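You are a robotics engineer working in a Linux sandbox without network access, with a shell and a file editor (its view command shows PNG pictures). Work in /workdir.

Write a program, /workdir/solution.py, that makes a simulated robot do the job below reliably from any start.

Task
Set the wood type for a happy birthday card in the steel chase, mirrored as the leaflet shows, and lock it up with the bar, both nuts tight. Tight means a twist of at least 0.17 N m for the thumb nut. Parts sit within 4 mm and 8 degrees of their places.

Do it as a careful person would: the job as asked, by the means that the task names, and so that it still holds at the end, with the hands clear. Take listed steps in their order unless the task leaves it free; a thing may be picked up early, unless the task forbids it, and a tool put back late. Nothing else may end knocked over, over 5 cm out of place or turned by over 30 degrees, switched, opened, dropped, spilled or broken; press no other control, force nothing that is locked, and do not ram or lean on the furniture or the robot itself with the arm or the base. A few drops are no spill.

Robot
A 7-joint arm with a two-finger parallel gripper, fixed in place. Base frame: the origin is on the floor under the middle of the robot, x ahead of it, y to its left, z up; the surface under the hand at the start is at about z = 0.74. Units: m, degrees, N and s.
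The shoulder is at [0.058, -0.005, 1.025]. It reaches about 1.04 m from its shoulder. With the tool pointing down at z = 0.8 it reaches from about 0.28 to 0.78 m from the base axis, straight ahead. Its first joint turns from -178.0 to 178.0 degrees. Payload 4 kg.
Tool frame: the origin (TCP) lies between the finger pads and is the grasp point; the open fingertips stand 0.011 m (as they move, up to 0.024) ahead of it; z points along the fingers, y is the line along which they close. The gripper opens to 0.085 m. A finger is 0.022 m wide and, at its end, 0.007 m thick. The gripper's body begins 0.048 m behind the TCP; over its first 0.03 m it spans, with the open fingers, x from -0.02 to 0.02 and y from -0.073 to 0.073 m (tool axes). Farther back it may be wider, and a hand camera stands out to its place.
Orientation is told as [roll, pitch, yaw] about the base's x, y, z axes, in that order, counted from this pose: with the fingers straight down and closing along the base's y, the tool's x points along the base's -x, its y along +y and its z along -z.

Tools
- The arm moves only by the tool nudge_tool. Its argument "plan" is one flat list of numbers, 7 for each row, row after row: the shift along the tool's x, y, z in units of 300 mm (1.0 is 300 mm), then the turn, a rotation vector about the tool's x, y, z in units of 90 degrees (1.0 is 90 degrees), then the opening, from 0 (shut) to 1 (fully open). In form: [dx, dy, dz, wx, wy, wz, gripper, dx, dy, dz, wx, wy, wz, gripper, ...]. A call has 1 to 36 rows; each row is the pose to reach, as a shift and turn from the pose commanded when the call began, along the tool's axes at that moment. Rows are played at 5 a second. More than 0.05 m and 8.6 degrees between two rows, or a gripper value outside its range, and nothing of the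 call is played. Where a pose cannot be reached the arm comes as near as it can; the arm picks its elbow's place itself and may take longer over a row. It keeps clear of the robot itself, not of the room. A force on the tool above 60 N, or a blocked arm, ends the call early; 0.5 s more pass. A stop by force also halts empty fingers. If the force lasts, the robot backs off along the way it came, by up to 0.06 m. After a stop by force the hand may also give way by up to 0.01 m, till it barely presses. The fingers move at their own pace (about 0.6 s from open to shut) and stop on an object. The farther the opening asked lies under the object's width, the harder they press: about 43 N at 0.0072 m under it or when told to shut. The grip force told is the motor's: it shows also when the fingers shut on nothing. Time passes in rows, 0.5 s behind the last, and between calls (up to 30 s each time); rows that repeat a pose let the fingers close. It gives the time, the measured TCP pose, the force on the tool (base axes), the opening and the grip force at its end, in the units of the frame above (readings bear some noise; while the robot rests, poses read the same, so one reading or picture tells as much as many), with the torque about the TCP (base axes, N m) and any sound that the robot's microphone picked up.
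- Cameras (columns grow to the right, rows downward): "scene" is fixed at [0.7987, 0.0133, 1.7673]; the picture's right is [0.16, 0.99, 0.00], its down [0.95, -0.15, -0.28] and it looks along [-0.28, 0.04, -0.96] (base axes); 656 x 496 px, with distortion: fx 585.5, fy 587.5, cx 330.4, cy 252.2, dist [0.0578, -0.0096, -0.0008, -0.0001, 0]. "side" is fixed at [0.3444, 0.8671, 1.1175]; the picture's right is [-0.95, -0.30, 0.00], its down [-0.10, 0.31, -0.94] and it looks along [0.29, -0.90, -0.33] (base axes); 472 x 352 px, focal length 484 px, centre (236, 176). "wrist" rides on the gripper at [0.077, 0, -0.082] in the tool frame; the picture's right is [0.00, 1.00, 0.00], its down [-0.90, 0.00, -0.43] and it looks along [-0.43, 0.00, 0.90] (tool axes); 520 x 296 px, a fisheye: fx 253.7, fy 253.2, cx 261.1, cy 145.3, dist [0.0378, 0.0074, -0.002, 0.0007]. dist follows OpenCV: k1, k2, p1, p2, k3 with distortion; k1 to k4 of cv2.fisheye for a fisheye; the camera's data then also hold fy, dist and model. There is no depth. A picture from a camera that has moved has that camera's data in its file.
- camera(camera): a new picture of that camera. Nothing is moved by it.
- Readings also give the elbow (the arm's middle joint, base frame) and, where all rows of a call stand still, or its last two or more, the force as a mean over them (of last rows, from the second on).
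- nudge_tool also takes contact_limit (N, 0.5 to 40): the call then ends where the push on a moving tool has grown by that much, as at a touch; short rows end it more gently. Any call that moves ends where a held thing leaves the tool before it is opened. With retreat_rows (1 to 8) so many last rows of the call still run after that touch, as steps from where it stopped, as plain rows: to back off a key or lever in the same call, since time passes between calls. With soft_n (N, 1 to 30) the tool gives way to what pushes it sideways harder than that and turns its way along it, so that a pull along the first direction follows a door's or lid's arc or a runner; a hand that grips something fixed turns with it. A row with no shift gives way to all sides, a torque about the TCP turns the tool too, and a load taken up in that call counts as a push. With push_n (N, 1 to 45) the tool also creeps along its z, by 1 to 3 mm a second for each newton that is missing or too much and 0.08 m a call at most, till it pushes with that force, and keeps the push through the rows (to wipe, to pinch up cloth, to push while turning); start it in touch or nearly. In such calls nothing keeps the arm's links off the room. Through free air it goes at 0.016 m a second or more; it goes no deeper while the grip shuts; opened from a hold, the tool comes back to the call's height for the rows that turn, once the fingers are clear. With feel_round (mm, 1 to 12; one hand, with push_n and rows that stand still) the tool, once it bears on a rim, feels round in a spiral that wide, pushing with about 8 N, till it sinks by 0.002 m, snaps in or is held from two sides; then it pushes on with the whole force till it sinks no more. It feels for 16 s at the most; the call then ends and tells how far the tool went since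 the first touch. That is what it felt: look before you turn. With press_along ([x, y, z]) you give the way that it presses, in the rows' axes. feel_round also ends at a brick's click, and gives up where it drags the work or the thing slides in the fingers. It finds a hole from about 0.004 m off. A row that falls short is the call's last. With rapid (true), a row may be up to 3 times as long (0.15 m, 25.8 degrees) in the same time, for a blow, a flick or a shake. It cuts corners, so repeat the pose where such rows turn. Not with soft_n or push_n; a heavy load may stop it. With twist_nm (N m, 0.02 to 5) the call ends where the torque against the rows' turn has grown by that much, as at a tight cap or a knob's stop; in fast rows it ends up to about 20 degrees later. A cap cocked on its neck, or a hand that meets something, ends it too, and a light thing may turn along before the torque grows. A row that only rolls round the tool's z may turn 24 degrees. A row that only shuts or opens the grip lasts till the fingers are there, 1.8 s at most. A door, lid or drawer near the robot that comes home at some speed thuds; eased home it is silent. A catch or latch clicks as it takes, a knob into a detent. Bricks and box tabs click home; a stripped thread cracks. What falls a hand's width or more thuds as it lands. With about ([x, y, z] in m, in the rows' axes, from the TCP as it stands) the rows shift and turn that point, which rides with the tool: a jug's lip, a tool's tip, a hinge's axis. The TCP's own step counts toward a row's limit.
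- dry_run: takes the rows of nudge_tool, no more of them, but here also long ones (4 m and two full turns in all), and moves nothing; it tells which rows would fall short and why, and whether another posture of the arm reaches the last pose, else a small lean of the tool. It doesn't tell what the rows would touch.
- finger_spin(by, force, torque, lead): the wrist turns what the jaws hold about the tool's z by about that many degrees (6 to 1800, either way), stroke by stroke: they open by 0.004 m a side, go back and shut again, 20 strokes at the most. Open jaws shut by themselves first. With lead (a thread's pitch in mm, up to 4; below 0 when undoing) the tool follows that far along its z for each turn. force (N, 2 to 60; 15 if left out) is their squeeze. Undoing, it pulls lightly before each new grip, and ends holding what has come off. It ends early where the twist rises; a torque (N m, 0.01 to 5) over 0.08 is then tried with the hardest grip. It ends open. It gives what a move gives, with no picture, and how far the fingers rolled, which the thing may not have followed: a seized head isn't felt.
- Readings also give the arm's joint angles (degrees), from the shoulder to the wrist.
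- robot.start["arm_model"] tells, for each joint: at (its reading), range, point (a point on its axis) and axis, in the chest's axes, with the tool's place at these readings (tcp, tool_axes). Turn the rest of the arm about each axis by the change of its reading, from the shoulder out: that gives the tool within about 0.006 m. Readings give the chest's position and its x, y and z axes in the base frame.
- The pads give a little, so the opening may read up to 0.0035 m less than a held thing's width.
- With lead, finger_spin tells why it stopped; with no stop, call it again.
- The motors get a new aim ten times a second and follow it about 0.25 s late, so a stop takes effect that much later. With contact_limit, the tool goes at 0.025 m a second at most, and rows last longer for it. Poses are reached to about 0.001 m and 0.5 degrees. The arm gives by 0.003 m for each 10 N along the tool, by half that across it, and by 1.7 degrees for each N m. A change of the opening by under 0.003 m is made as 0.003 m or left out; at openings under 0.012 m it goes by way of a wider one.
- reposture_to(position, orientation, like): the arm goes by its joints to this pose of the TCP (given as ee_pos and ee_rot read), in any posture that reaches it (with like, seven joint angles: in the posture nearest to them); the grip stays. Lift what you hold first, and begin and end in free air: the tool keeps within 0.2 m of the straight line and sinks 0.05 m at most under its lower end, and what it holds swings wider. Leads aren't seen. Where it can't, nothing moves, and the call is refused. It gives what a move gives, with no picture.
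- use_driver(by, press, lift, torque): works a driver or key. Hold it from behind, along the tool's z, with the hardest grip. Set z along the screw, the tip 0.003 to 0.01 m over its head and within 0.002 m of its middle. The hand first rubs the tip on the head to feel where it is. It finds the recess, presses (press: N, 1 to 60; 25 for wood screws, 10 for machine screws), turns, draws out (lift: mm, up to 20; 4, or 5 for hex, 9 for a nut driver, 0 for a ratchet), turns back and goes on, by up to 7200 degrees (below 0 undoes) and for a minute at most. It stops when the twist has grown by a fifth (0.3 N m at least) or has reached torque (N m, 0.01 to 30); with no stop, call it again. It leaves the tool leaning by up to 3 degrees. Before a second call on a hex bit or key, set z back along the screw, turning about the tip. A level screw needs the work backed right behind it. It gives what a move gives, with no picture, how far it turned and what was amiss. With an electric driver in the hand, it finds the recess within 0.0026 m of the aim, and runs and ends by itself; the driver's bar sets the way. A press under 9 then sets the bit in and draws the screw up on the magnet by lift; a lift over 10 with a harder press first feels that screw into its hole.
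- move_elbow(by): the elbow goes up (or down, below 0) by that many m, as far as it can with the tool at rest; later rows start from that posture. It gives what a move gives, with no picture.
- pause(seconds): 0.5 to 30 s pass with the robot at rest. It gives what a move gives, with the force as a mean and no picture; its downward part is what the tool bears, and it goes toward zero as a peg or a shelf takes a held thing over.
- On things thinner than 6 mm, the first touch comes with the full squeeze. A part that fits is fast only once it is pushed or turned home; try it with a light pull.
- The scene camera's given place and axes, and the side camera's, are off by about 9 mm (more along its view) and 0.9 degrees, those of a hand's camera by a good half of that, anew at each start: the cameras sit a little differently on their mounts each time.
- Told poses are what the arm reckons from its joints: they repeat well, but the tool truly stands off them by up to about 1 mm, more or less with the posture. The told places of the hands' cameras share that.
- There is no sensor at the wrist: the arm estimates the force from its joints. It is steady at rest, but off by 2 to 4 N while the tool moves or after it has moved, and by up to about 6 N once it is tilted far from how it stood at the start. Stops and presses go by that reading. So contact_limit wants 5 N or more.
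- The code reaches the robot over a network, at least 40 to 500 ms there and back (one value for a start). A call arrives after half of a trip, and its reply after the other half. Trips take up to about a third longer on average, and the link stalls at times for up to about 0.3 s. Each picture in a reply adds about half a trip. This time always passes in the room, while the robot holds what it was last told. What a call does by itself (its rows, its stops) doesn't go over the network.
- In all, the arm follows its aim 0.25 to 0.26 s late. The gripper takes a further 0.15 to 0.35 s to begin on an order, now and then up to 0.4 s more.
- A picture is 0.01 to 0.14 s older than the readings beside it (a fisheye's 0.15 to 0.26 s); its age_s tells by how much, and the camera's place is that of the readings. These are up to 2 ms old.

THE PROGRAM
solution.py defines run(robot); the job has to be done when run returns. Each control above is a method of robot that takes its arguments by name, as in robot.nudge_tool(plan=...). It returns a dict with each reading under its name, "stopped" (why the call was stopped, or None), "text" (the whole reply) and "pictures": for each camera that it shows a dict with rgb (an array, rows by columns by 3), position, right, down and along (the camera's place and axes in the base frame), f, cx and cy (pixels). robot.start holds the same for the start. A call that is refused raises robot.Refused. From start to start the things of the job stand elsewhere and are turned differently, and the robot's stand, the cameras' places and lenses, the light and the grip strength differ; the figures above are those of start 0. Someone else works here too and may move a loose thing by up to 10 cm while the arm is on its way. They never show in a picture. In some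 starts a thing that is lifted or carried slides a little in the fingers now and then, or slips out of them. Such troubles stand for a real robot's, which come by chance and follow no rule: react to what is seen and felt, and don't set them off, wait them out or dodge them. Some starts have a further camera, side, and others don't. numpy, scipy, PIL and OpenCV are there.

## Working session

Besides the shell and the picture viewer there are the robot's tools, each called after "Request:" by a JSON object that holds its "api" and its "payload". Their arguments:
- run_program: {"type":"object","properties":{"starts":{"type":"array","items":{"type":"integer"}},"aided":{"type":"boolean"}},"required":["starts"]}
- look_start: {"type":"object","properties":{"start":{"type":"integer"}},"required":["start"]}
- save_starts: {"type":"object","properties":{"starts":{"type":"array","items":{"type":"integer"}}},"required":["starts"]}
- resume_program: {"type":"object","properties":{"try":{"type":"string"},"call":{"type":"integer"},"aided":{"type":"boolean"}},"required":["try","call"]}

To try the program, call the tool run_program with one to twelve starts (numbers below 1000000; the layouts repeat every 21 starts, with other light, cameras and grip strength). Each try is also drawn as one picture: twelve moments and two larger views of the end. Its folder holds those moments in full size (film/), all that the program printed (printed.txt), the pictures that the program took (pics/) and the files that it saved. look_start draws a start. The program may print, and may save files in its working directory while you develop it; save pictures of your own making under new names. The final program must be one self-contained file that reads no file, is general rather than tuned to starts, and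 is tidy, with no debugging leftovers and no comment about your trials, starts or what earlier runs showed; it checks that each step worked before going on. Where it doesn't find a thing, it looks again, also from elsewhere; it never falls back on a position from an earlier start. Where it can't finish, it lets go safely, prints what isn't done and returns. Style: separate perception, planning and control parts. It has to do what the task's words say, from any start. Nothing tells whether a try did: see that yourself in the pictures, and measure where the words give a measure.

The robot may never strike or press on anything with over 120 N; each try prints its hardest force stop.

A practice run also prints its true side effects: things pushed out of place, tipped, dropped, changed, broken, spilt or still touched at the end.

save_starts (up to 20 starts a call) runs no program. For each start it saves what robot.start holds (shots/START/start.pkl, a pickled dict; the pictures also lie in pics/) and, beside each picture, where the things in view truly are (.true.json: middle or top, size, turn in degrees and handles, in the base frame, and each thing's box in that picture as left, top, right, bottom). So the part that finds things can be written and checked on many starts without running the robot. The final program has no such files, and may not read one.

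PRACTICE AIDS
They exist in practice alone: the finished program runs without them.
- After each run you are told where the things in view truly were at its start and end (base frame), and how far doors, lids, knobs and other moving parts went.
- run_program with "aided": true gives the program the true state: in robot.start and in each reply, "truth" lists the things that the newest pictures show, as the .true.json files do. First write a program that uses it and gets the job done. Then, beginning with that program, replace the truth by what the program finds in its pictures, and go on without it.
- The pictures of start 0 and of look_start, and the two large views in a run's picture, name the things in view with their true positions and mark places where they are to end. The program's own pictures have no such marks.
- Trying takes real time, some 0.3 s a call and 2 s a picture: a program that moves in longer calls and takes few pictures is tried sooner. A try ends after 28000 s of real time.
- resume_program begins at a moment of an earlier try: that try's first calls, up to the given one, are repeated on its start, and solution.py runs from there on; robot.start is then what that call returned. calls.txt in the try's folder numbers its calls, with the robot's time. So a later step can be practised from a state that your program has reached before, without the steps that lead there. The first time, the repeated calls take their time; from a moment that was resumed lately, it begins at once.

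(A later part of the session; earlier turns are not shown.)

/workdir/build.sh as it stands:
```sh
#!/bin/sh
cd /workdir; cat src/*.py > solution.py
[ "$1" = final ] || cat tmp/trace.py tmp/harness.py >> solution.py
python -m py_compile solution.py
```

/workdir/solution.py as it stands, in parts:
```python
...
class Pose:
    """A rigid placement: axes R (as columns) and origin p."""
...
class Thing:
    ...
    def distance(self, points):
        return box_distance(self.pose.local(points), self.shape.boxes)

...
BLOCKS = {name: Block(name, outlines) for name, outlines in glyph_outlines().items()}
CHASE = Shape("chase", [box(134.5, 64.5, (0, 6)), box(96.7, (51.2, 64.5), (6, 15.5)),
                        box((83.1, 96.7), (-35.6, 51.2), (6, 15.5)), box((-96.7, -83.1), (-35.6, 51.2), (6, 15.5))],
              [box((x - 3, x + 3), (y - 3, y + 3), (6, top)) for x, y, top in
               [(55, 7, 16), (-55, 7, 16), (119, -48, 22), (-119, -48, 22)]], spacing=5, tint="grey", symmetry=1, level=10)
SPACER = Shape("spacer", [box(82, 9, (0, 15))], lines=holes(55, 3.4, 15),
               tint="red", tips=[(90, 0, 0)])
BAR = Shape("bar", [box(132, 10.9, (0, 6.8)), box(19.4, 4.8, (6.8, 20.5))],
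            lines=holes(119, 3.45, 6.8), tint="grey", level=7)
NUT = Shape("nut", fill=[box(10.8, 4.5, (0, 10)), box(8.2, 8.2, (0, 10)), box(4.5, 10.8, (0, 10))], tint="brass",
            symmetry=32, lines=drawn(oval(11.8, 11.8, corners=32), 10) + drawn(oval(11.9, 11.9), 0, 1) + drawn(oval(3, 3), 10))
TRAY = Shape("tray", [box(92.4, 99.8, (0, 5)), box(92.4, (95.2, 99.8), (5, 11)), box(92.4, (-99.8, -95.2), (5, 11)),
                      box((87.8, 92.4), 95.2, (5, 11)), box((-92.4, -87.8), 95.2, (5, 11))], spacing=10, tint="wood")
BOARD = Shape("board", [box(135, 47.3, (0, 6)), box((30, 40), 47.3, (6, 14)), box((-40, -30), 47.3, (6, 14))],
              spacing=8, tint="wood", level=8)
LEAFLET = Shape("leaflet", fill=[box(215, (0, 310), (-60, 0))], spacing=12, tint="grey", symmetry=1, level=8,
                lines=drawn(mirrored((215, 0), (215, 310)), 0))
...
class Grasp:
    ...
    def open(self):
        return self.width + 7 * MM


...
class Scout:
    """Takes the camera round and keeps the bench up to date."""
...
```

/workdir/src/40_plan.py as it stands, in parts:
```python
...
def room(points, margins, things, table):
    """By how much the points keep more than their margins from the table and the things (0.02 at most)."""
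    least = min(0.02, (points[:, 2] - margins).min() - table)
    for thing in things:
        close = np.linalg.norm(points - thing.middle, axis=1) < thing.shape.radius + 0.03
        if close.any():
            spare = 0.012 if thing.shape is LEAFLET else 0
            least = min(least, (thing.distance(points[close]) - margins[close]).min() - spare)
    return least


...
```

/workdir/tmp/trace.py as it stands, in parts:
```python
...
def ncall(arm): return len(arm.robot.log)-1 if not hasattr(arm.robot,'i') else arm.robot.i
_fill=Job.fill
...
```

```bash
cd /workdir; cat src/45_grasp.py src/50_arm.py
```

```text
# =============================================================================
# Planning: the forme, and how each part gets to its place in it
# =============================================================================

ROWS = (("*YPPAH*", 1), ("YADHTRIB", -1))
SPARE_TYPE = "EL"
PLATE_TOP, SPACER_Y, STUD_Y, WALL_X = 6.0, 7.0, -48.0, 83.0


@dataclass(eq=False)
class Slot:
    """A place in the chase. Type is set from one wall on; `row` tells on which side of the spacer."""
    name: str
    shape: Shape
    pose: Pose
    let_go: float = 0.0
    row: int = 0
    first: bool = False


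def forme():
    """All places in the order of the leaflet's steps, in the chase's frame."""
    def at(x, y, z=0.0):
        return Pose(np.array([x, y, PLATE_TOP + z]) * MM)

    slots = [Slot("the spacer", SPACER, at(0, SPACER_Y))]
    for letters, row in ROWS:
        edge = -WALL_X
        for i, letter in enumerate(letters):
            block = BLOCKS[letter]
            place = at(edge + block.width / 2, SPACER_Y + row * (9 + block.LENGTH / 2))
            slots.append(Slot(f"{letter} in the {'top' if row > 0 else 'bottom'} row", block, place, 4 * MM, row, i == 0))
            edge += block.width
    slots.append(Slot("the bar", BAR, at(0, STUD_Y)))
    return slots + [Slot(f"the {side} nut", NUT, at(x, STUD_Y, 7)) for side, x in (("left", -119), ("right", 119))]


def alike(shape):
    """The turns about its own z after which a part does just as well."""
    count = 12 if shape is NUT else 2 if getattr(shape, "reversible", True) else 1
    return [Pose.flat((0, 0, 0), k * 2 * np.pi / count) for k in range(count)]


def is_in_place(thing, slot, chase, shift=2.8 * MM, height=2.2 * MM, angle=5 * DEG):
    seen = slot.pose.inv() @ chase.pose.inv() @ thing.pose
    twist = 0 if slot.shape is NUT else min(abs(wrap(seen.yaw - other.yaw)) for other in alike(slot.shape))
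    return (thing.shape is slot.shape and thing.side == 0 and np.hypot(*seen.p[:2]) < shift and abs(seen.p[2]) < height
            and max(twist, seen.tilt) < min(angle, shift / slot.shape.radius))


@dataclass(eq=False)
class Grasp:
    """Where the hand is in the part's frame, and the part's width between the pads."""
    hand: Pose
    width: float
    cost: float

    @property
    def open(self):
        return self.width + 7 * MM


def handle_of(shape):
    """The box by which a part is held, and how many mm the fingertips may reach down it, best first."""
    if shape is NUT:
        return box(12, 12, (0, 10)) * MM, (5.2, 4.2)
    if shape is BAR:
        return shape.boxes[1], (11, 9)
    return shape.boxes[0], (10, 8) if shape is SPACER else (7.5, 6, 10)


def grasps_of(part, slides=(0, 2, -2, 4, -4, 6.5, -6.5)):
    """For each way to turn the hand to a part, the grasps that differ in depth and in place along the pads."""
    (low, high), depths = handle_of(part.shape)
    half, up = (high - low) / 2, np.eye(3)[np.argmax(abs(part.pose.R[2]))] * np.sign(max(part.pose.R[2], key=abs))
    if part.shape is NUT:
        closings = [(turn(k * 30 * DEG * UP)[:, 0], 2 * half[0]) for k in range(12)]
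    else:
        closings = [(sign * axis, 2 * size) for axis, size in zip(np.eye(3), half) for sign in (1, -1)
                    if axis @ up == 0 and size < 0.03]
    for pitch in (0, 7, -7, 14, -14, 22, -22, 30, -30, 40, -40, 50, -50, 60, -60):
        for y, width in closings:
            z = -turn(pitch * DEG * y) @ up
            x = np.cross(y, z)
            to_face = (half / np.maximum(abs(z), 1e-6)).min()
            yield sorted((Grasp(Pose((low + high) / 2 + (depth * MM - to_face - fingertip(width)) * z + slide * MM * x,
                                     np.c_[x, y, z]), width, abs(slide) + 3 * rank)
                          for rank, depth in enumerate(depths) for slide in slides), key=lambda grasp: grasp.cost)


def hover(hand, opening, load, bench):
    """Where the hand waits and looks before it goes down to that pose."""
    return raised(hand.shifted(0.03 * UP), opening, load, bench.table + CARRY_HEIGHT)


def can_reach(pose, grasp, bench):
    hand = pose @ grasp.hand
    return reachable(hand) and reachable(hand.shifted(0.05 * UP))


def grasp_room(part, grasp, others, bench):
    """The room that the hand has about a part: open, shut, and on its way from above."""
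    hand, everything = part.pose @ grasp.hand, [part, *others]
    trials = [(hand, grasp.open, everything), (hand, grasp.width, others), (hand.shifted(0.012 * UP), grasp.open, everything)]
    least = np.inf
    for pose, opening, things in trials:
        least = min(least, clearance(pose, opening, things, bench.table))
        if least < -MM:
            break
    return least


def plan_move(part, goals, bench, accept=lambda goal: True):
    """A grasp that serves both where the part is and at one of the goals, as (grasp, goal); None if none does."""
    others = [thing for thing in bench.things if thing is not part]
    slides = (0,) if part.shape is NUT else (0, 2, -2, 4, -4, 6.5, -6.5) + (20, -20) * (part.shape is SPACER)
    accept = functools.lru_cache(None)(accept)
    for wanted in (0.3 * MM, -0.5 * MM):
        for family in grasps_of(part, slides):
            if not can_reach(part.pose, family[0], bench):
                continue
            within = [goal for goal in goals if can_reach(goal, family[0], bench)
                      and clearance(goal @ family[0].hand, family[0].open, [], bench.table) > -8 * MM]
            within.sort(key=lambda goal: abs(wrist_turn(goal.p, yaw_and_lean(goal @ family[0].hand)[0])) > 110 * DEG)
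            for grasp in family if within else []:
                if grasp_room(part, grasp, others, bench) > wanted:
                    for goal in within:
                        if grasp_room(Thing(part.shape, goal), grasp, others, bench) > wanted and accept(goal):
                            return grasp, goal
    return None


def plan_setting(part, slot, bench):
    """The move that takes an upright part straight to its place."""
    place = (bench.chase.pose @ slot.pose).shifted(slot.let_go * UP)
    return plan_move(part, [place @ other for other in alike(part.shape)], bench) if part.side == 0 else None


def plan_staging(part, slot, bench, moves=3):
    """A move to a free spot, standing or lying so that the rest takes fewer than that many moves more."""
    def leads_on(goal, more):
        before, part.pose = part.pose, goal
        try:
            return bool(plan_setting(part, slot, bench) if more == 0 else plan_staging(part, slot, bench, more))
        finally:
            part.pose = before

    spots = free_spots(part, bench)
    for more in range(moves):
        sides = [0] if more == 0 else [part.side if part.side < 5 else 1] if part.side else []
        for side, spot in itertools.product(sides, spots):
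            goals = [Pose.flat(spot, bearing(spot) + k * 45 * DEG) @ part.shape.rests[side] for k in range(8)]
            goals = [goal for goal in goals if has_room(Thing(part.shape, goal), part, bench)]
            plan = plan_move(part, goals, bench, lambda goal: leads_on(goal, more))
            if plan:
                return plan
    return None


def has_room(thing, instead_of, bench):
    points = thing.pose.apply(thing.shape.points)
    others = [other for other in bench.things if other is not instead_of]
    return room(points + 4 * MM * UP, 3 * MM, others, bench.table) > 0


def free_spots(part, bench, count=3):
    """Places on the mat or in the trays with most room about them, within easy reach."""
    places = np.vstack([bench.mat, *(tray.pose.apply(Patch((0, 0), 0.06, 0.015).at(5 * MM).reshape(-1, 3))
                                     for tray in bench.all(TRAY))])
    free = np.min([thing.distance(places) if thing.shape is not TRAY else
                   box_distance(thing.pose.local(places), TRAY.boxes[1:]) for thing in bench.things if thing is not part], 0)
    worth = np.minimum(free, part.shape.radius + 0.05) - 0.3 * abs(np.linalg.norm(places[:, :2], axis=1) - 0.55)
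    worth -= 0.03 * np.linalg.norm(places - bench.chase.pose.p, axis=1)
    spots = []
    for i in np.argsort(-worth):
        if len(spots) < count and free[i] > 0.025 and all(np.linalg.norm(places[i] - spot) > 0.08 for spot in spots):
            spots.append(places[i])
    return spots


# =============================================================================
# Control: the arm
# =============================================================================

class Trouble(Exception):
    """A step did not work out; the job goes on from a fresh look."""


class Arm:
    """Moves the hand to poses in the base frame and takes pictures."""

    def __init__(self, robot):
        self.robot, self.camera = robot, Camera()
        self.asked = MAX_OPENING
        self.load = None
        self._read(robot.start)
        self.aim = self.pose

    def _read(self, reply):
        self.reply = reply
        self.pose = Pose(reply["ee_pos"], Rotation.from_euler("xyz", reply["ee_rot"], True).as_matrix() @ FINGERS_DOWN)
        self.opening, self.force = reply["opening"], np.array(reply["wrist_force"])
        self.joint = reply["joint angles"][6] * DEG

    def _play(self, path, **guards):
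        """One call of rows. They count from the pose last commanded, which is kept track of as `aim`."""
        rows = []
        for pose in path:
            step = self.aim.inv() @ pose
            rows += [*(step.p / 0.3), *(Rotation.from_matrix(step.R).as_rotvec() / (90 * DEG)), self.asked / MAX_OPENING]
        self._read(self.robot.nudge_tool(plan=[float(value) for value in rows], **guards))
        stopped = self.reply["stopped"] or ("out of reach" if "out of reach" in self.reply["text"] else None)
        miss = path[-1].step_to(self.pose)
        if stopped or "push_n" in guards or np.linalg.norm(miss[:3]) > 5 * MM:
            self.aim = self.pose
        else:
            self.aim = path[-1] if guards else path[-1].moved(0.25 * miss)
        return stopped

    def move(self, *goals, pace=0.04, rest=0, **guards):
        """Goes through the poses, `pace` m a row. Returns why it was stopped, or None."""
        path = interpolate(self.aim, self.joint, goals, pace)
        path += path[-1:] * rest
        while path:
            count = 1
            while count < min(len(path), 36) and np.linalg.norm(self.aim.step_to(path[count])[3:]) < 170 * DEG:
                count += 1
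            stopped, path = self._play(path[:count], **guards), path[count:]
            if stopped:
                return stopped
        return None

    def straighten(self, goal):
        """Goes up, and then by the joints to a high pose, with the elbow over the line from shoulder to hand."""
        self.move(hand_pose([*self.pose.p[:2], max(self.pose.p[2], goal.p[2] + 0.02)], *yaw_and_lean(self.pose)))
        angles = Rotation.from_matrix(goal.R @ FINGERS_DOWN).as_euler("xyz", True)
        try:
            self._read(self.robot.reposture_to(position=goal.p.tolist(), orientation=angles.tolist(),
                                               like=[float(bearing(goal.p) / DEG), 10, 0, 100, 0, 60, 0]))
        except self.robot.Refused:
            return
        self.aim = self.pose

    def grip(self, opening):
        self.asked = float(np.clip(opening, 0, MAX_OPENING))
        self._play([self.aim] * 3)

    def look(self):
        riders = [Thing(Shape("hand", fill=finger_boxes(self.opening) + PALM_BOXES), self.pose)]
        picture = self.robot.camera(camera="wrist")["pictures"]["wrist"]
        return View(picture, self.pose, self.camera, riders)
```

```bash
cd /workdir; cat src/60_job.py tmp/trace.py tmp/harness.py tmp/dev.py
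```

```text
# =============================================================================
# Control: looking
# =============================================================================

WHOLE_TABLE = Patch((0.6, 0), (0.42, 0.75), 4 * MM)
TRIANGLE = [(-0.03, -0.06), (0.04, 0), (-0.03, 0.06)]
SQUARE = [(-0.06, -0.06), (0.05, -0.06), (0.05, 0.06), (-0.06, 0.06)]
LINE = [(0, -0.12), (0, 0), (0, 0.12)]


class Scout:
    """Takes the camera round and keeps the bench up to date."""

    def __init__(self, arm, bench, slots):
        self.arm, self.bench = arm, bench
        self.stock = Counter([slot.shape for slot in slots] + [BLOCKS[name] for name in SPARE_TYPE])

    def travel(self, goal, rest=2):
        arm = self.arm
        legs = route(arm.aim, arm.joint, goal, max(arm.opening, arm.asked), arm.load, self.bench)
        if legs is None:
            raise Trouble("no clear way")
        stopped = arm.move(*legs or [goal], rest=rest)
        if stopped:
            raise Trouble(stopped)

    def look_from(self, poses):
        views = []
        for pose in poses:
            self.travel(pose)
            views.append(self.arm.look())
        return views

    def look_at(self, place, offsets=TRIANGLE, distance=0.22):
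        self.arm.asked = MAX_OPENING
        return self.look_from(poses_over(place, offsets, distance, self.bench, yaw_and_lean(self.arm.aim)[0]))

    def missing(self):
        return self.stock - Counter(thing.shape for thing in self.bench.things)

    def get_bearings(self):
        arm, bench = self.arm, self.bench
        arm.straighten(overview_poses()[0])
        far = self.look_from(overview_poses())
        arm.camera.gain = balance(far)
        for shape in (LEAFLET, CHASE):
            bench.discover(shape, far, WHOLE_TABLE, least=0.2)
        chase = bench.chase
        close = self.look_from(poses_around(chase.pose.p, bench))
        chase.pose = fit(chase, far + close, [], (9, 9, 3, 0.3, 0.3, 5), (12, 8, 5, 3, 2, 1.5), camera=arm.camera).pose
        bench.table = chase.pose.p[2]
        bench.discover_mat(far)
        for shape, count in [(TRAY, 2), (BOARD, 1)]:
            bench.discover(shape, far, WHOLE_TABLE, count, least=0.2)
        for thing in sorted(bench.all(TRAY, BOARD), key=lambda thing: thing.pose.p[1]):
            close += self.look_from(poses_over(thing.pose.p, LINE if thing.shape is BOARD else SQUARE, 0.25, bench))
            bench.confirm(thing, close)
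        places = np.array([thing.pose.p[:2] for thing in bench.all(CHASE, TRAY, BOARD)])
        self.take_stock(close, (places.min(0) + places.max(0)) / 2, np.ptp(places, axis=0) / 2 + 0.17)

    def take_stock(self, views, centre, half):
        """Adds whichever missing parts the pictures show about a place."""
        bench = self.bench
        for shape in (BAR, SPACER):
            if self.missing()[shape]:
                bench.discover(shape, views, Patch(centre[:2], half + shape.radius, 3 * MM), floors=[10])
        patch = Patch(centre[:2], half, 1.3 * MM)
        if self.missing()[NUT]:
            bench.discover(NUT, views, patch, self.missing()[NUT], floors=[3])
        bench.discover_type(views, patch)


# =============================================================================
# Control: the job
# =============================================================================

class Job:
    def __init__(self, robot):
        self.arm, self.bench, self.slots = Arm(robot), Bench(), forme()
        self.scout = Scout(self.arm, self.bench, self.slots)

    def occupant(self, slot):
        return next((t for t in self.bench.all(slot.shape) if is_in_place(t, slot, self.bench.chase)), None)

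    def loose(self, shape):
        placed = [self.occupant(slot) for slot in self.slots if slot.shape is shape]
        return [thing for thing in self.bench.all(shape) if thing not in placed]

    def fill(self, slot):
        """Brings one part to its place, or one move nearer to it."""
        bench = self.bench
        parts = self.loose(slot.shape)
        if not parts:
            raise Trouble("not found")
        for part in parts:
            plan = plan_setting(part, slot, bench)
            if plan:
                self.pick(part, plan[0])
                return self.set_in(part, *plan, slot)
        for part in parts:
            plan = plan_staging(part, slot, bench)
            if plan:
                self.pick(part, plan[0])
                return self.put_down(part, *plan)
        raise Trouble("no way to take it")

    def pick(self, part, grasp):
        arm, bench = self.arm, self.bench
        arm.asked = grasp.open
        self.scout.travel(hover(part.pose @ grasp.hand, grasp.open, None, bench))
        if not bench.confirm(part, [arm.look()]):
            raise Trouble("it is not where it was")
        hand = part.pose @ grasp.hand
        if arm.move(hand.shifted(0.015 * UP), hand, pace=0.005, contact_limit=8):
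            raise Trouble("the hand met something")
        arm.grip(0)
        if not -4.5 * MM < arm.opening - grasp.width < 2 * MM:
            raise Trouble("the grip missed")
        held = arm.pose.inv() @ part.pose
        arm.load = Thing(part.shape, held.shifted([0, -held.apply(part.shape.middle)[1], 0]))
        bench.things.remove(part)
        if arm.move(arm.aim.shifted(0.02 * UP), pace=0.01):
            raise Trouble("lifting failed")

    def carry(self, goal):
        """Takes the load over a goal and sees how it sits in the hand by now. Returns the picture."""
        arm = self.arm
        self.scout.travel(hover(goal @ arm.load.pose.inv(), arm.opening, arm.load, self.bench))
        view = arm.look()
        held = find_in_hand(arm.load, view)
        if held is None:
            raise Trouble("the part is no longer held as it was")
        arm.load = held
        view.riders.append(Thing(held.shape, arm.pose @ held.pose))
        return view

    def release(self, part, grasp):
        arm = self.arm
        part.pose = arm.pose @ arm.load.pose
        arm.grip(grasp.open)
        arm.load = None
        self.bench.things.append(part)
        arm.move(hover(arm.aim, grasp.open, None, self.bench), pace=0.015, rest=2)

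    def put_down(self, part, grasp, goal):
        self.carry(goal)
        hand = goal @ self.arm.load.pose.inv()
        self.arm.move(hand.shifted(0.01 * UP), hand.shifted(-MM * UP), pace=0.004, contact_limit=6)
        self.release(part, grasp)
        part.pose = goal

    def set_in(self, part, grasp, goal, slot):
        arm, bench = self.arm, self.bench
        way_round = Pose(R=(bench.chase.pose.inv() @ goal).R)
        if not bench.follow_chase([self.carry(goal)]):
            raise Trouble("the chase has moved")

        def hand_at(x, y, z, yaw=0.0):
            offset = Pose.flat(np.array([x, y, z]) * MM, yaw * DEG)
            return bench.chase.pose @ slot.pose @ offset @ way_round @ arm.load.pose.inv()

        if slot.row:
            self.slide_into_row(slot, hand_at)
        elif slot.shape is NUT:
            self.screw_on(hand_at)
        else:
            self.lower_onto_pins(slot, hand_at)
        self.release(part, grasp)
        part.pose = bench.chase.pose @ slot.pose @ way_round
        if not bench.confirm(part, [arm.look()]) or not is_in_place(part, slot, bench.chase):
            raise Trouble("it does not sit in its place")

    def slide_into_row(self, slot, hand_at):
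        """Down beside its place, over to the spacer and its neighbour, and down along them."""
        arm, depth = self.arm, slot.let_go / MM
        aside, off, against = 2.0, 1.5 * slot.row, -0.4 * slot.row
        along = aside if slot.first else -0.2
        arm.move(hand_at(aside, off, 27), pace=0.01)
        arm.move(hand_at(aside, off, 12.8), pace=0.004, contact_limit=8)
        arm.move(hand_at(along, against, 12.8), hand_at(along, against, depth), hand_at(-0.2, against, depth), pace=0.002, contact_limit=14)

    def lower_onto_pins(self, slot, hand_at):
        arm = self.arm
        top = 16 if slot.shape is BAR else 10
        if slot.shape is BAR:
            arm.move(hand_at(0, -3, 28), hand_at(0, -3, top + 2.5), pace=0.005)
        arm.move(hand_at(0, 0, top + 2.5), pace=0.005, rest=1)
        arm.move(hand_at(0, 0, -0.5), pace=0.002, contact_limit=8)

    def screw_on(self, hand_at):
        arm = self.arm
        arm.move(hand_at(0, 0, 12), pace=0.005, rest=1)
        arm.move(hand_at(0, 0, 0), pace=0.002, contact_limit=6)

    def work(self):
        self.scout.get_bearings()
        for slot in self.slots:
            for _ in range(4):
                if not self.occupant(slot):
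                    self.fill(slot)


def run(robot):
    Job(robot).work()


TRACE=open('trace.txt','w')
def say(*a): print(*a,file=TRACE,flush=True)
def r1(v): return ' '.join('%.1f'%x for x in np.ravel(v))
def stp(a,b): return r1(a.step_to(b)/np.repeat([MM,DEG],3))
def wrapm(cls,name,after):
    f=getattr(cls,name)
    def g(self,*a,**k):
        r=f(self,*a,**k); after(self,r,*a,**k); return r
    setattr(cls,name,g)
CUR={}
def ncall(arm): return len(arm.robot.log)-1 if not hasattr(arm.robot,'i') else arm.robot.i
_fill=Job.fill
def fill(self,slot,*a,**k):
    CUR['job']=self; CUR['slot']=slot; say('== #%d t%.0f'%(ncall(self.arm),self.arm.reply['time_s']),slot.name)
    try: return _fill(self,slot,*a,**k)
    except Trouble as e: say('  !! TROUBLE #%d'%ncall(self.arm),e); print('#%d'%ncall(self.arm),slot.name,'trouble:',e); raise
Job.fill=fill
def inslot(pose):
    j=CUR['job']; s=CUR['slot'].pose.inv()@j.bench.chase.pose.inv()@pose
    if abs(s.yaw)>np.pi/2: s=s@Pose.flat((0,0,0),np.pi)
    return stp(Pose(),s)
def _mv(self,r,*g,**k):
    if r or ('contact_limit' in k and self.load): say('   #%d'%ncall(self),'move',('STOP '+r[:45]) if r else '', 'at',inslot(self.pose@self.load.pose) if self.load and 'job' in CUR else r1(self.pose.p*1e3),'F',r1(self.force@CUR['job'].bench.chase.pose.R) if 'job' in CUR else '')
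wrapm(Arm,'move',_mv)
def _pk(self,r,part,grasp):
    say('   #%d'%ncall(self.arm),'picked at',r1(part.middle*1e3),'side',part.side,'slant %.0f'%(part.slant/DEG),'w %.1f open %.1f'%(grasp.width*1e3,self.arm.opening*1e3),'grasp',r1(grasp.hand.p*1e3),'tilt %.0f'%(grasp.hand.tilt/DEG),'j',r1(self.arm.reply['joint angles']))
wrapm(Job,'pick',_pk)
_fih=find_in_hand
def find_in_hand(load,view):
    t=_fih(load,view); say('   in hand:',(stp(load.pose,t.pose),'%.2f'%support(Thing(t.shape,view.hand@t.pose),[view],[])) if t else None); return t
_conf=Bench.confirm
def confirm(self,t,views):
    p=t.pose; r=_conf(self,t,views)
    if 'job' in CUR: say('   confirm',t.shape.name,r,'%.2f'%self.evidence(t,views_of(t,views)),'moved',stp(p,t.pose),('slot '+inslot(t.pose)) if self.in_chase(t) else '')
    return r
Bench.confirm=confirm
_fc=Bench.follow_chase
def follow_chase(self,views):
    p=self.chase.pose; r=_fc(self,views); say('   chase',r,'%.2f'%support(self.chase,views,self.things),stp(p,self.chase.pose)); return r
Bench.follow_chase=follow_chase
wrapm(Scout,'get_bearings',lambda s,r:say('known',' '.join(t.shape.name for t in s.bench.things),'| missing',[k.name for k in s.missing()],'table %.1f'%(s.bench.table*1e3)))


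import pickle, traceback, time
class Recorder:
    def __init__(s, robot): s.r=robot; s.start=robot.start; s.Refused=robot.Refused; s.log=[('start',{},s.pack(robot.start))]
    def pack(s, r):
        r=dict(r); r['pictures']={k:dict(v,rgb=cv2.imencode('.png',v['rgb'])[1]) for k,v in r.get('pictures',{}).items() if k=='wrist'}; return r
    def __getattr__(s, name):
        def call(**kw):
            try: r=getattr(s.r,name)(**kw)
            except s.Refused as e: s.log.append((name,kw,{'refused':str(e)})); raise
            s.log.append((name,kw,s.pack(r))); return r
        return call
_run=run
def run(robot):
    global REC
    REC=rec=Recorder(robot)
    try: _run(rec)
    except Exception: print(traceback.format_exc()[-1500:])
    finally: pickle.dump(rec.log,open('log.pkl','wb'))
import glob,pickle,sys,time
for f in sorted(glob.glob('/workdir/src/*.py')): exec(compile(open(f).read(),f,'exec'))
np.set_printoptions(precision=2,suppress=True,linewidth=200)
def handof(r): return Pose(r['ee_pos'],Rotation.from_euler('xyz',r['ee_rot'],degrees=True).as_matrix()@FINGERS_DOWN)
def mkview(r,m,cam):
    h=handof(m); return View(r['pictures']['wrist'],h,cam,[Thing(Shape('hand',fill=finger_boxes(m['opening'])+PALM_BOXES),h)])
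def drawv(v,things,S=2,scene=()):
    im=cv2.resize(v.rgb[:,:,::-1].astype(np.uint8),None,fx=S,fy=S,interpolation=cv2.INTER_CUBIC)
    for t in things:
        P=t.edges_toward(v.eye.p)[0]; P=P[v.shows(P,[x for x in scene if x is not t])]
        for u in v.project(P): cv2.circle(im,tuple(np.round(((u+0.5)*S-0.5)*16).astype(int)),12,(255,255,0),-1,cv2.LINE_AA,4)
    return im
def mont(ims,n,name='/workdir/tmp/a.png'):
    ims=list(ims); ims+=[ims[0]*0]*(-len(ims)%n); cv2.imwrite(name,np.vstack([np.hstack(ims[i:i+n]) for i in range(0,len(ims),n)]))
def parfit(make,par,pose,views,spans=(6,4,3,2,1.5),free=(0,1,5)):
    par=np.array(par,float)
    for span in spans:
        th=Thing(make(*par),pose); rows=[]
        D=[]
        for k in range(len(par)):
            s2=make(*(par+1e-3*np.eye(len(par))[k]))
            from scipy.spatial import cKDTree
            d,i=cKDTree(s2.points).query(th.shape.points); D.append(np.where(d[:,None]<1e-5,(s2.points[i]-th.shape.points)/1e-3,0)@pose.R.T)
        for v in views:
            seen=v.shows(pose.apply(th.shape.points),[th])
            p,o,g,c=match_edges(th,v,[],span)
            rows.append((np.c_[np.c_[g,np.cross(p-pose.p,g)][:,free],np.array([(d[seen]*g).sum(1) for d in D]).T],o,c))
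        n=len(free)+len(par); st=robust_solve(*map(np.concatenate,zip(*rows)),np.diag([1.]*len(free)+[0.05]*len(par)),np.zeros(n),max(.35,span/5))
        s6=np.zeros(6); s6[list(free)]=st[:len(free)]; pose=pose.moved(s6); par=par+st[len(free):]
    th=Thing(make(*par),pose); print(par,pose.p*1e3,round(pose.yaw/DEG,2),round(support(th,views,[]),2)); return th
def tri(obs,x0=(0.6,0,0.8)):
    from scipy.optimize import least_squares
    r=least_squares(lambda X:np.concatenate([v.project(X)-u for v,u in obs]),x0); return r.x*1e3,r.fun
def onz(v,u,z):
    from scipy.optimize import least_squares
    return least_squares(lambda X:v.project(np.r_[X,z])-u,v.eye.p[:2]+0.01).x*1e3
def loadlog(d):
    log=pickle.load(open(f'/workdir/runs/{d}/log.pkl','rb'))
    return log
def unpack(r):
    r=dict(r); r['pictures']={k:dict(v,rgb=cv2.imdecode(v['rgb'],1)) for k,v in r.get('pictures',{}).items()}; return r
def logviews(log,cam):
    V=[];m=None
    for i,(name,kw,r) in enumerate(log):
        if name=='camera': v=mkview(unpack(r),m,cam); v.truth=r.get('truth',[]); v.call=i; V.append(v)
        elif 'ee_pos' in r: m=r
    return V
class EndOfLog(BaseException): pass
class Replay:
    class Refused(Exception): pass
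    def __init__(s,log,upto=10**9): s.log=log; s.i=0; s.start=unpack(log[0][2]); s.upto=upto; s.warned=False
    def __getattr__(s,name):
        def call(**kw):
            s.i+=1
            if s.i>=min(len(s.log),s.upto): raise EndOfLog
            n,k,r=s.log[s.i]
            if n!=name: print('diverged at',s.i,n,name); raise EndOfLog
            if 'refused' in r: raise s.Refused(r['refused'])
            return unpack(r)
        return call
def truthname(t): return {'daisy':'*','chase':'chase'}.get(t['name'].split()[0] if 'daisy' in t['name'] else t['name'].split()[-1], t['name'].split()[1].upper())
def compare(things,V):
    T={(t['name'],tuple(t['centre'])):t for v in V for t in v.truth}.values(); out=[];used=set()
    for t in T:
        if 'chase' in t['name']: continue
        c=[x for x in things if isinstance(x.shape,Block) and np.linalg.norm(x.middle-t['centre'])<0.008]
        if not c: out.append('MISS '+truthname(t)); continue
        x=c[0]; used.add(id(x)); e=(x.middle-t['centre'])/MM; dy=wrap(x.pose.yaw-t['yaw']*DEG)/DEG
        if x.shape.reversible or t['tilt']: dy=(dy+90)%180-90
        if x.shape.name!=truthname(t) or abs(e).max()>1.3 or abs(dy)>1.5: out.append('%s~%s %s %.1f'%(truthname(t),x.shape.name,e.round(1),dy))
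    return out,[x.shape.name for x in things if isinstance(x.shape,Block) and id(x) not in used]
SH={s.name:s for s in [*BLOCKS.values(),CHASE,TRAY,BOARD,BAR,SPACER,NUT,LEAFLET]}
def state(s):
    th,p,R,g,tb=pickle.load(open(f'/workdir/tmp/state{s}.pkl','rb')); cam=Camera(); cam.mount=Pose(p,R); cam.gain=g; b=Bench(); b.table=tb
    b.things=[Thing(SH[n],Pose(p,R)) for n,p,R in th]; return cam,b,logviews(loadlog(f'011_start{s}'),cam)
def crop(v,X,things=(),half=32,S=4):
    u=v.project(np.array(X,float)); im=drawv(v,things,S); im=cv2.copyMakeBorder(im,*[400]*4,cv2.BORDER_CONSTANT); c=np.clip((u*S+400).astype(int),200,[im.shape[1]-200,im.shape[0]-200])
    return im[c[1]-half*S:c[1]+half*S,c[0]-half*S:c[0]+half*S]
def bestviews(V,X,n):
    X=np.array(X,float); return sorted([v for v in V if v.shows(X[None])[0]],key=lambda v:np.linalg.norm(v.eye.p-X))[:n]
```

```bash
cd /workdir; ./build.sh; ls runs; cat start0/pics/000_scene.json | head -50
```

```text
002_start1
003_start0
004_start0
005_start0
006_start0
007_start0
008_start0
009_start22
009_start29
009_start30
009_start32
009_start33
009_start39
010_start0
011_start47
011_start50
011_start51
011_start53
011_start60
{"position": [0.7987, 0.0133, 1.7673], "right": [0.1569, 0.9876, 0.0], "down": [0.9485, -0.1507, -0.2787], "along": [-0.2753, 0.0437, -0.9604], "f": 585.5, "cx": 330.4, "cy": 252.2, "fy": 587.5, "dist": [0.0578, -0.0096, -0.0008, -0.0001, 0], "model": "radial", "age_s": 0.026}
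```

View /workdir/start0/pics/000_scene.png

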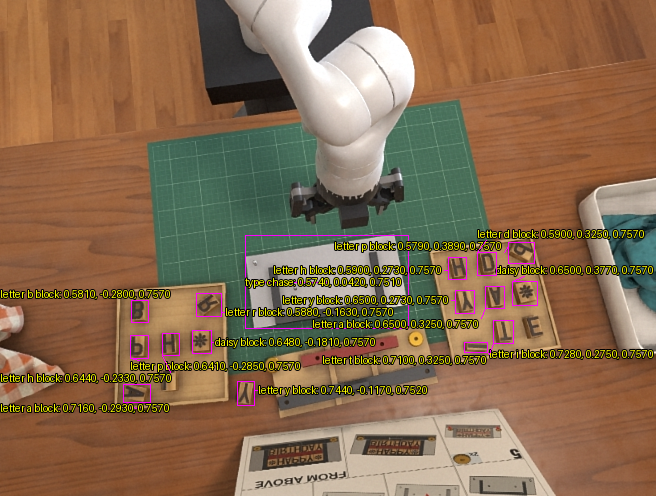

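Request:
{"api": "run_program", "payload": {"starts": [0], "aided": true}}

```text
start 0: the program ran to its end; ended at 78 s after 54 calls; force stops 0; side effects: none; picture: runs/012_start0/film.png
truly, at the start (base frame, m): type chase middle [0.574, 0.042, 0.751], turned -90.0 degrees; daisy block middle [0.65, 0.377, 0.757], turned -87.0 degrees; letter h block middle [0.59, 0.273, 0.757], turned -89.0 degrees; letter a block middle [0.65, 0.325, 0.757], turned -92.0 degrees; letter p block middle [0.579, 0.389, 0.757], turned 142.0 degrees; letter p block middle [0.641, -0.285, 0.757], turned -97.0 degrees; letter y block middle [0.65, 0.273, 0.757], turned -90.0 degrees; daisy block middle [0.648, -0.181, 0.757], turned -94.0 degrees; letter b block middle [0.581, -0.28, 0.757], turned -96.0 degrees; letter i block middle [0.728, 0.275, 0.757], turned 169.0 degrees; letter r block middle [0.588, -0.163, 0.757], turned -151.0 degrees; letter t block middle [0.71, 0.325, 0.757], turned -93.0 degrees; letter h block middle [0.644, -0.233, 0.757], turned -92.0 degrees; letter d block middle [0.59, 0.325, 0.757], turned -91.0 degrees; letter a block middle [0.716, -0.293, 0.757], turned -19.0 degrees; letter y block middle [0.744, -0.117, 0.752], turned -106.0 degrees
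truly, at the end (base frame, m): type chase middle [0.574, 0.042, 0.751], turned -90.0 degrees; daisy block middle [0.65, 0.377, 0.757], turned -87.0 degrees; letter h block middle [0.59, 0.273, 0.757], turned -89.0 degrees; letter a block middle [0.65, 0.325, 0.757], turned -92.0 degrees; letter p block middle [0.579, 0.389, 0.757], turned 142.0 degrees; letter p block middle [0.641, -0.285, 0.757], turned -97.0 degrees; letter y block middle [0.65, 0.273, 0.757], turned -90.0 degrees; daisy block middle [0.648, -0.181, 0.757], turned -94.0 degrees; letter b block middle [0.581, -0.28, 0.757], turned -96.0 degrees; letter i block middle [0.728, 0.275, 0.757], turned 169.0 degrees; letter r block middle [0.588, -0.163, 0.757], turned -151.0 degrees; letter t block middle [0.71, 0.325, 0.757], turned -93.0 degrees; letter h block middle [0.644, -0.233, 0.757], turned -92.0 degrees; letter d block middle [0.59, 0.325, 0.757], turned -91.0 degrees; letter a block middle [0.716, -0.293, 0.757], turned -19.0 degrees; letter y block middle [0.744, -0.117, 0.752], turned -106.0 degrees
Traceback (most recent call last):
  File "solution.py", line 1495, in run
    try: _run(rec)
         ~~~~^^^^^
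  File "solution.py", line 1434, in run
    Job(robot).work()
    ~~~~~~~~~~~~~~~^^
  File "solution.py", line 1430, in work
    self.fill(slot)
    ~~~~~~~~~^^^^^^
  File "solution.py", line 1450, in fill
    CUR['job']=self; CUR['slot']=slot; say('== #%d t%.0f'%(ncall(self.arm),self.arm.reply['time_s']),slot.name)
                                           ~~~~~~~~~~~~~~^~~~~~~~~~~~~~~~~~~~~~~~~~~~~~~~~~~~~~~~~~~
TypeError: %d format: a real number is required, not function
```

```bash
cd /workdir; sed -i "s/^def ncall(arm).*/def ncall(arm): return arm.robot.__dict__.get('i',len(arm.robot.log)-1)/" tmp/trace.py; ./build.sh
```

```text
(no output)
```

Request:
{"api": "run_program", "payload": {"starts": [0], "aided": true}}

```text
start 0: the program ran to its end; ended at 101 s after 59 calls; force stops 0; side effects: reglet is still touched; picture: runs/013_start0/film.png
truly, at the start (base frame, m): type chase middle [0.574, 0.042, 0.751], turned -90.0 degrees; daisy block middle [0.65, 0.377, 0.757], turned -87.0 degrees; letter h block middle [0.59, 0.273, 0.757], turned -89.0 degrees; letter a block middle [0.65, 0.325, 0.757], turned -92.0 degrees; letter p block middle [0.579, 0.389, 0.757], turned 142.0 degrees; letter p block middle [0.641, -0.285, 0.757], turned -97.0 degrees; letter y block middle [0.65, 0.273, 0.757], turned -90.0 degrees; daisy block middle [0.648, -0.181, 0.757], turned -94.0 degrees; letter b block middle [0.581, -0.28, 0.757], turned -96.0 degrees; letter i block middle [0.728, 0.275, 0.757], turned 169.0 degrees; letter r block middle [0.588, -0.163, 0.757], turned -151.0 degrees; letter t block middle [0.71, 0.325, 0.757], turned -93.0 degrees; letter h block middle [0.644, -0.233, 0.757], turned -92.0 degrees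; letter d block middle [0.59, 0.325, 0.757], turned -91.0 degrees; letter a block middle [0.716, -0.293, 0.757], turned -19.0 degrees; letter y block middle [0.744, -0.117, 0.752], turned -106.0 degrees
truly, at the end (base frame, m): type chase middle [0.574, 0.042, 0.751], turned -90.0 degrees; daisy block middle [0.65, 0.377, 0.757], turned -87.0 degrees; letter h block middle [0.59, 0.273, 0.757], turned -89.0 degrees; letter a block middle [0.65, 0.325, 0.757], turned -92.0 degrees; letter p block middle [0.579, 0.389, 0.757], turned 142.0 degrees; letter p block middle [0.641, -0.285, 0.757], turned -97.0 degrees; letter y block middle [0.65, 0.273, 0.757], turned -90.0 degrees; daisy block middle [0.648, -0.181, 0.757], turned -94.0 degrees; letter b block middle [0.581, -0.28, 0.757], turned -96.0 degrees; letter i block middle [0.728, 0.275, 0.757], turned 169.0 degrees; letter r block middle [0.588, -0.163, 0.757], turned -151.0 degrees; letter t block middle [0.71, 0.325, 0.757], turned -93.0 degrees; letter h block middle [0.644, -0.233, 0.757], turned -92.0 degrees; letter d block middle [0.59, 0.325, 0.757], turned -91.0 degrees; letter a block middle [0.716, -0.293, 0.757], turned -19.0 degrees; letter y block middle [0.744, -0.117, 0.752], turned -106.0 degrees
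1430, in work
    self.fill(slot)
    ~~~~~~~~~^^^^^^
  File "solution.py", line 1451, in fill
    try: return _fill(self,slot,*a,**k)
                ~~~~~^^^^^^^^^^^^^^^^^^
  File "solution.py", line 1329, in fill
    return self.set_in(part, *plan, slot)
           ~~~~~~~~~~~^^^^^^^^^^^^^^^^^^^
  File "solution.py", line 1385, in set_in
    if not bench.follow_chase([self.carry(goal)]):
                               ~~~~~~~~~~^^^^^^
  File "solution.py", line 1358, in carry
    self.scout.travel(hover(goal @ arm.load.pose.inv(), arm.opening, arm.load, self.bench))
    ~~~~~~~~~~~~~~~~~^^^^^^^^^^^^^^^^^^^^^^^^^^^^^^^^^^^^^^^^^^^^^^^^^^^^^^^^^^^^^^^^^^^^^^
  File "solution.py", line 1250, in travel
    legs = route(arm.aim, arm.joint, goal, max(arm.opening, arm.asked), arm.load, self.bench)
  File "solution.py", line 921, in route
    if all(map(is_clear, interpolate(first, joint, [*via, last], 0.04)[:-1])):
       ~~~^^^^^^^^^^^^^^^^^^^^^^^^^^^^^^^^^^^^^^^^^^^^^^^^^^^^^^^^^^^^^^^^^^^
  File "solution.py", line 915, in is_clear
    (not load or room((hand @ load.pose).apply(load.shape.points), 0.006, bench.things, bench.table) > 0))
                 ~~~~^^^^^^^^^^^^^^^^^^^^^^^^^^^^^^^^^^^^^^^^^^^^^^^^^^^^^^^^^^^^^^^^^^^^^^^^^^^^^^^
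  File "solution.py", line 874, in room
    least = min(least, (thing.distance(points[close]) - margins[close]).min() - spare)
                                                        ~~~~~~~^^^^^^^
TypeError: 'float' object is not subscriptable
```

```bash
cd /workdir; ls runs/013_start0; tail -8 runs/013_start0/calls.txt | cut -c1-200; cat runs/013_start0/trace.txt
python - <<'E'
import re
s=open('src/40_plan.py').read()
s=s.replace("(thing.distance(points[close]) - margins[close]).min() - spare)","(thing.distance(points[close]) - margins[close]).min() - spare)")
s=s.replace('''    least = min(0.02, (points[:, 2] - margins).min() - table)
''','''    margins = np.broadcast_to(margins, len(points))
    least = min(0.02, (points[:, 2] - margins).min() - table)
''')
open('src/40_plan.py','w').write(s)
t=open('tmp/trace.py').read()
t=t.replace("""    try: return _fill(self,slot,*a,**k)""","""    save_state(self)
    try: return _fill(self,slot,*a,**k)""")
t+='''
STATES={}
def save_state(j):
    b,a=j.bench,j.arm
    STATES[ncall(a)]=dict(things=[(t.shape.name,t.pose.p,t.pose.R) for t in b.things],table=b.table,mat=b.mat,mount=(a.camera.mount.p,a.camera.mount.R),gain=a.camera.gain,aim=(a.aim.p,a.aim.R),asked=a.asked)
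def load_state(self):
    import base64
    s=pickle.loads(base64.b64decode(RESUME)); b,a=self.bench,self.arm
    SH={x.name:x for x in [*BLOCKS.values(),CHASE,TRAY,BOARD,BAR,SPACER,NUT,LEAFLET]}
    b.things=[Thing(SH[n],Pose(p,R)) for n,p,R in s['things']]; b.table=s['table']; b.mat=s['mat']; a.camera.mount=Pose(*s['mount']); a.camera.gain=s['gain']; a.aim=Pose(*s['aim']); a.asked=s['asked']
    Scout.get_bearings=_gb
_gb=Scout.get_bearings
if 'RESUME' in globals(): Scout.get_bearings=load_state
'''
t=t.replace("def ncall(arm): return arm.robot.__dict__.get('i',len(arm.robot.log)-1)","def ncall(arm): return arm.robot.__dict__.get('i',len(arm.robot.log)-1)+globals().get('CALL0',0)")
open('tmp/trace.py','w').write(t)
h=open('tmp/harness.py').read()
h=h.replace("finally: pickle.dump(rec.log,open('log.pkl','wb'))","finally: pickle.dump(rec.log,open('log.pkl','wb')); pickle.dump(STATES,open('states.pkl','wb'))")
h=h.replace("[-1500:]","[-700:]")
open('tmp/harness.py','w').write(h)
E
cat > build.sh <<'E'
#!/bin/sh
cd /workdir; cat src/*.py > solution.py
if [ "$1" = resume ]; then python - "$2" "$3" >> solution.py <<'P'
import sys,pickle,base64
s=pickle.load(open(f'/workdir/runs/{sys.argv[1]}/states.pkl','rb'))[int(sys.argv[2])]
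print('\nRESUME=%r\nCALL0=%s'%(base64.b64encode(pickle.dumps(s)),sys.argv[2]))
P
fi
[ "$1" = final ] || cat tmp/trace.py tmp/harness.py >> solution.py
[ -n "$EXTRA" ] && cat $EXTRA >> solution.py
python -m py_compile solution.py
E
./build.sh
```

```text
calls.txt
film
film.png
log.pkl
pics
printed.txt
solution.py
trace.txt
52 76.4 s camera
53 78.0 s nudge_tool
54 78.0 s camera
55 95.8 s nudge_tool
56 95.8 s camera
57 98.0 s nudge_tool
58 99.6 s nudge_tool
59 100.7 s nudge_tool
known leaflet chase tray tray board bar spacer nut nut T I E D A Y * P H A L Y H R B * P | missing [] table 739.7
== #54 t78 the spacer
   confirm spacer True 0.81 moved -0.4 0.2 -0.0 0.0 0.0 -0.0 
   #59 picked at 704.1 63.8 761.1 side 0 slant 0 w 18.0 open 17.9 grasp 0.0 0.0 29.6 tilt 0 j 17.2 60.6 29.8 56.5 -27.8 68.7 -77.4
```

Request:
{"api": "run_program", "payload": {"starts": [0], "aided": true}}

```text
start 0: the program ran to its end; ended at 408 s after 255 calls; force stops 0; side effects: none; picture: runs/014_start0/film.png
truly, at the start (base frame, m): type chase middle [0.574, 0.042, 0.751], turned -90.0 degrees; daisy block middle [0.65, 0.377, 0.757], turned -87.0 degrees; letter h block middle [0.59, 0.273, 0.757], turned -89.0 degrees; letter a block middle [0.65, 0.325, 0.757], turned -92.0 degrees; letter p block middle [0.579, 0.389, 0.757], turned 142.0 degrees; letter p block middle [0.641, -0.285, 0.757], turned -97.0 degrees; letter y block middle [0.65, 0.273, 0.757], turned -90.0 degrees; daisy block middle [0.648, -0.181, 0.757], turned -94.0 degrees; letter b block middle [0.581, -0.28, 0.757], turned -96.0 degrees; letter i block middle [0.728, 0.275, 0.757], turned 169.0 degrees; letter r block middle [0.588, -0.163, 0.757], turned -151.0 degrees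; letter t block middle [0.71, 0.325, 0.757], turned -93.0 degrees; letter h block middle [0.644, -0.233, 0.757], turned -92.0 degrees; letter d block middle [0.59, 0.325, 0.757], turned -91.0 degrees; letter a block middle [0.716, -0.293, 0.757], turned -19.0 degrees; letter y block middle [0.744, -0.117, 0.752], turned -106.0 degrees
truly, at the end (base frame, m): type chase middle [0.574, 0.042, 0.751], turned -90.0 degrees; daisy block middle [0.608, 0.111, 0.758], turned 90.0 degrees; letter h block middle [0.607, 0.0, 0.758], turned -90.0 degrees; letter a block middle [0.607, 0.022, 0.758], turned -90.0 degrees; letter p block middle [0.607, 0.043, 0.758], turned -90.0 degrees; letter p block middle [0.607, 0.065, 0.758], turned -90.0 degrees; letter y block middle [0.607, 0.086, 0.758], turned -90.0 degrees; daisy block middle [0.607, -0.025, 0.758], turned 90.0 degrees; letter b block middle [0.581, -0.28, 0.757], turned -96.0 degrees; letter i block middle [0.554, -0.012, 0.758], turned -92.0 degrees; letter r block middle [0.555, 0.007, 0.758], turned -90.0 degrees; letter t block middle [0.555, 0.028, 0.758], turned -90.0 degrees; letter h block middle [0.555, 0.05, 0.758], turned -90.0 degrees; letter d block middle [0.555, 0.071, 0.758], turned -90.0 degrees; letter a block middle [0.555, 0.093, 0.758], turned -90.0 degrees; letter y block middle [0.555, 0.114, 0.758], turned -90.0 degrees
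#255 I in the bottom row trouble: it does not sit in its place
Traceback (most recent call last):
  File "solution.py", line 1510, in run
    try: _run(rec)
         ~~~~^^^^^
  File "solution.py", line 1435, in run
    Job(robot).work()
    ~~~~~~~~~~~~~~~^^
  File "solution.py", line 1431, in work
    self.fill(slot)
    ~~~~~~~~~^^^^^^
  File "solution.py", line 1453, in fill
    try: return _fill(self,slot,*a,**k)
                ~~~~~^^^^^^^^^^^^^^^^^^
  File "solution.py", line 1330, in fill
    return self.set_in(part, *plan, slot)
           ~~~~~~~~~~~^^^^^^^^^^^^^^^^^^^
  File "solution.py", line 1402, in set_in
    raise Trouble("it does not sit in its place")
<run_path>.Trouble: it does not sit in its place
```

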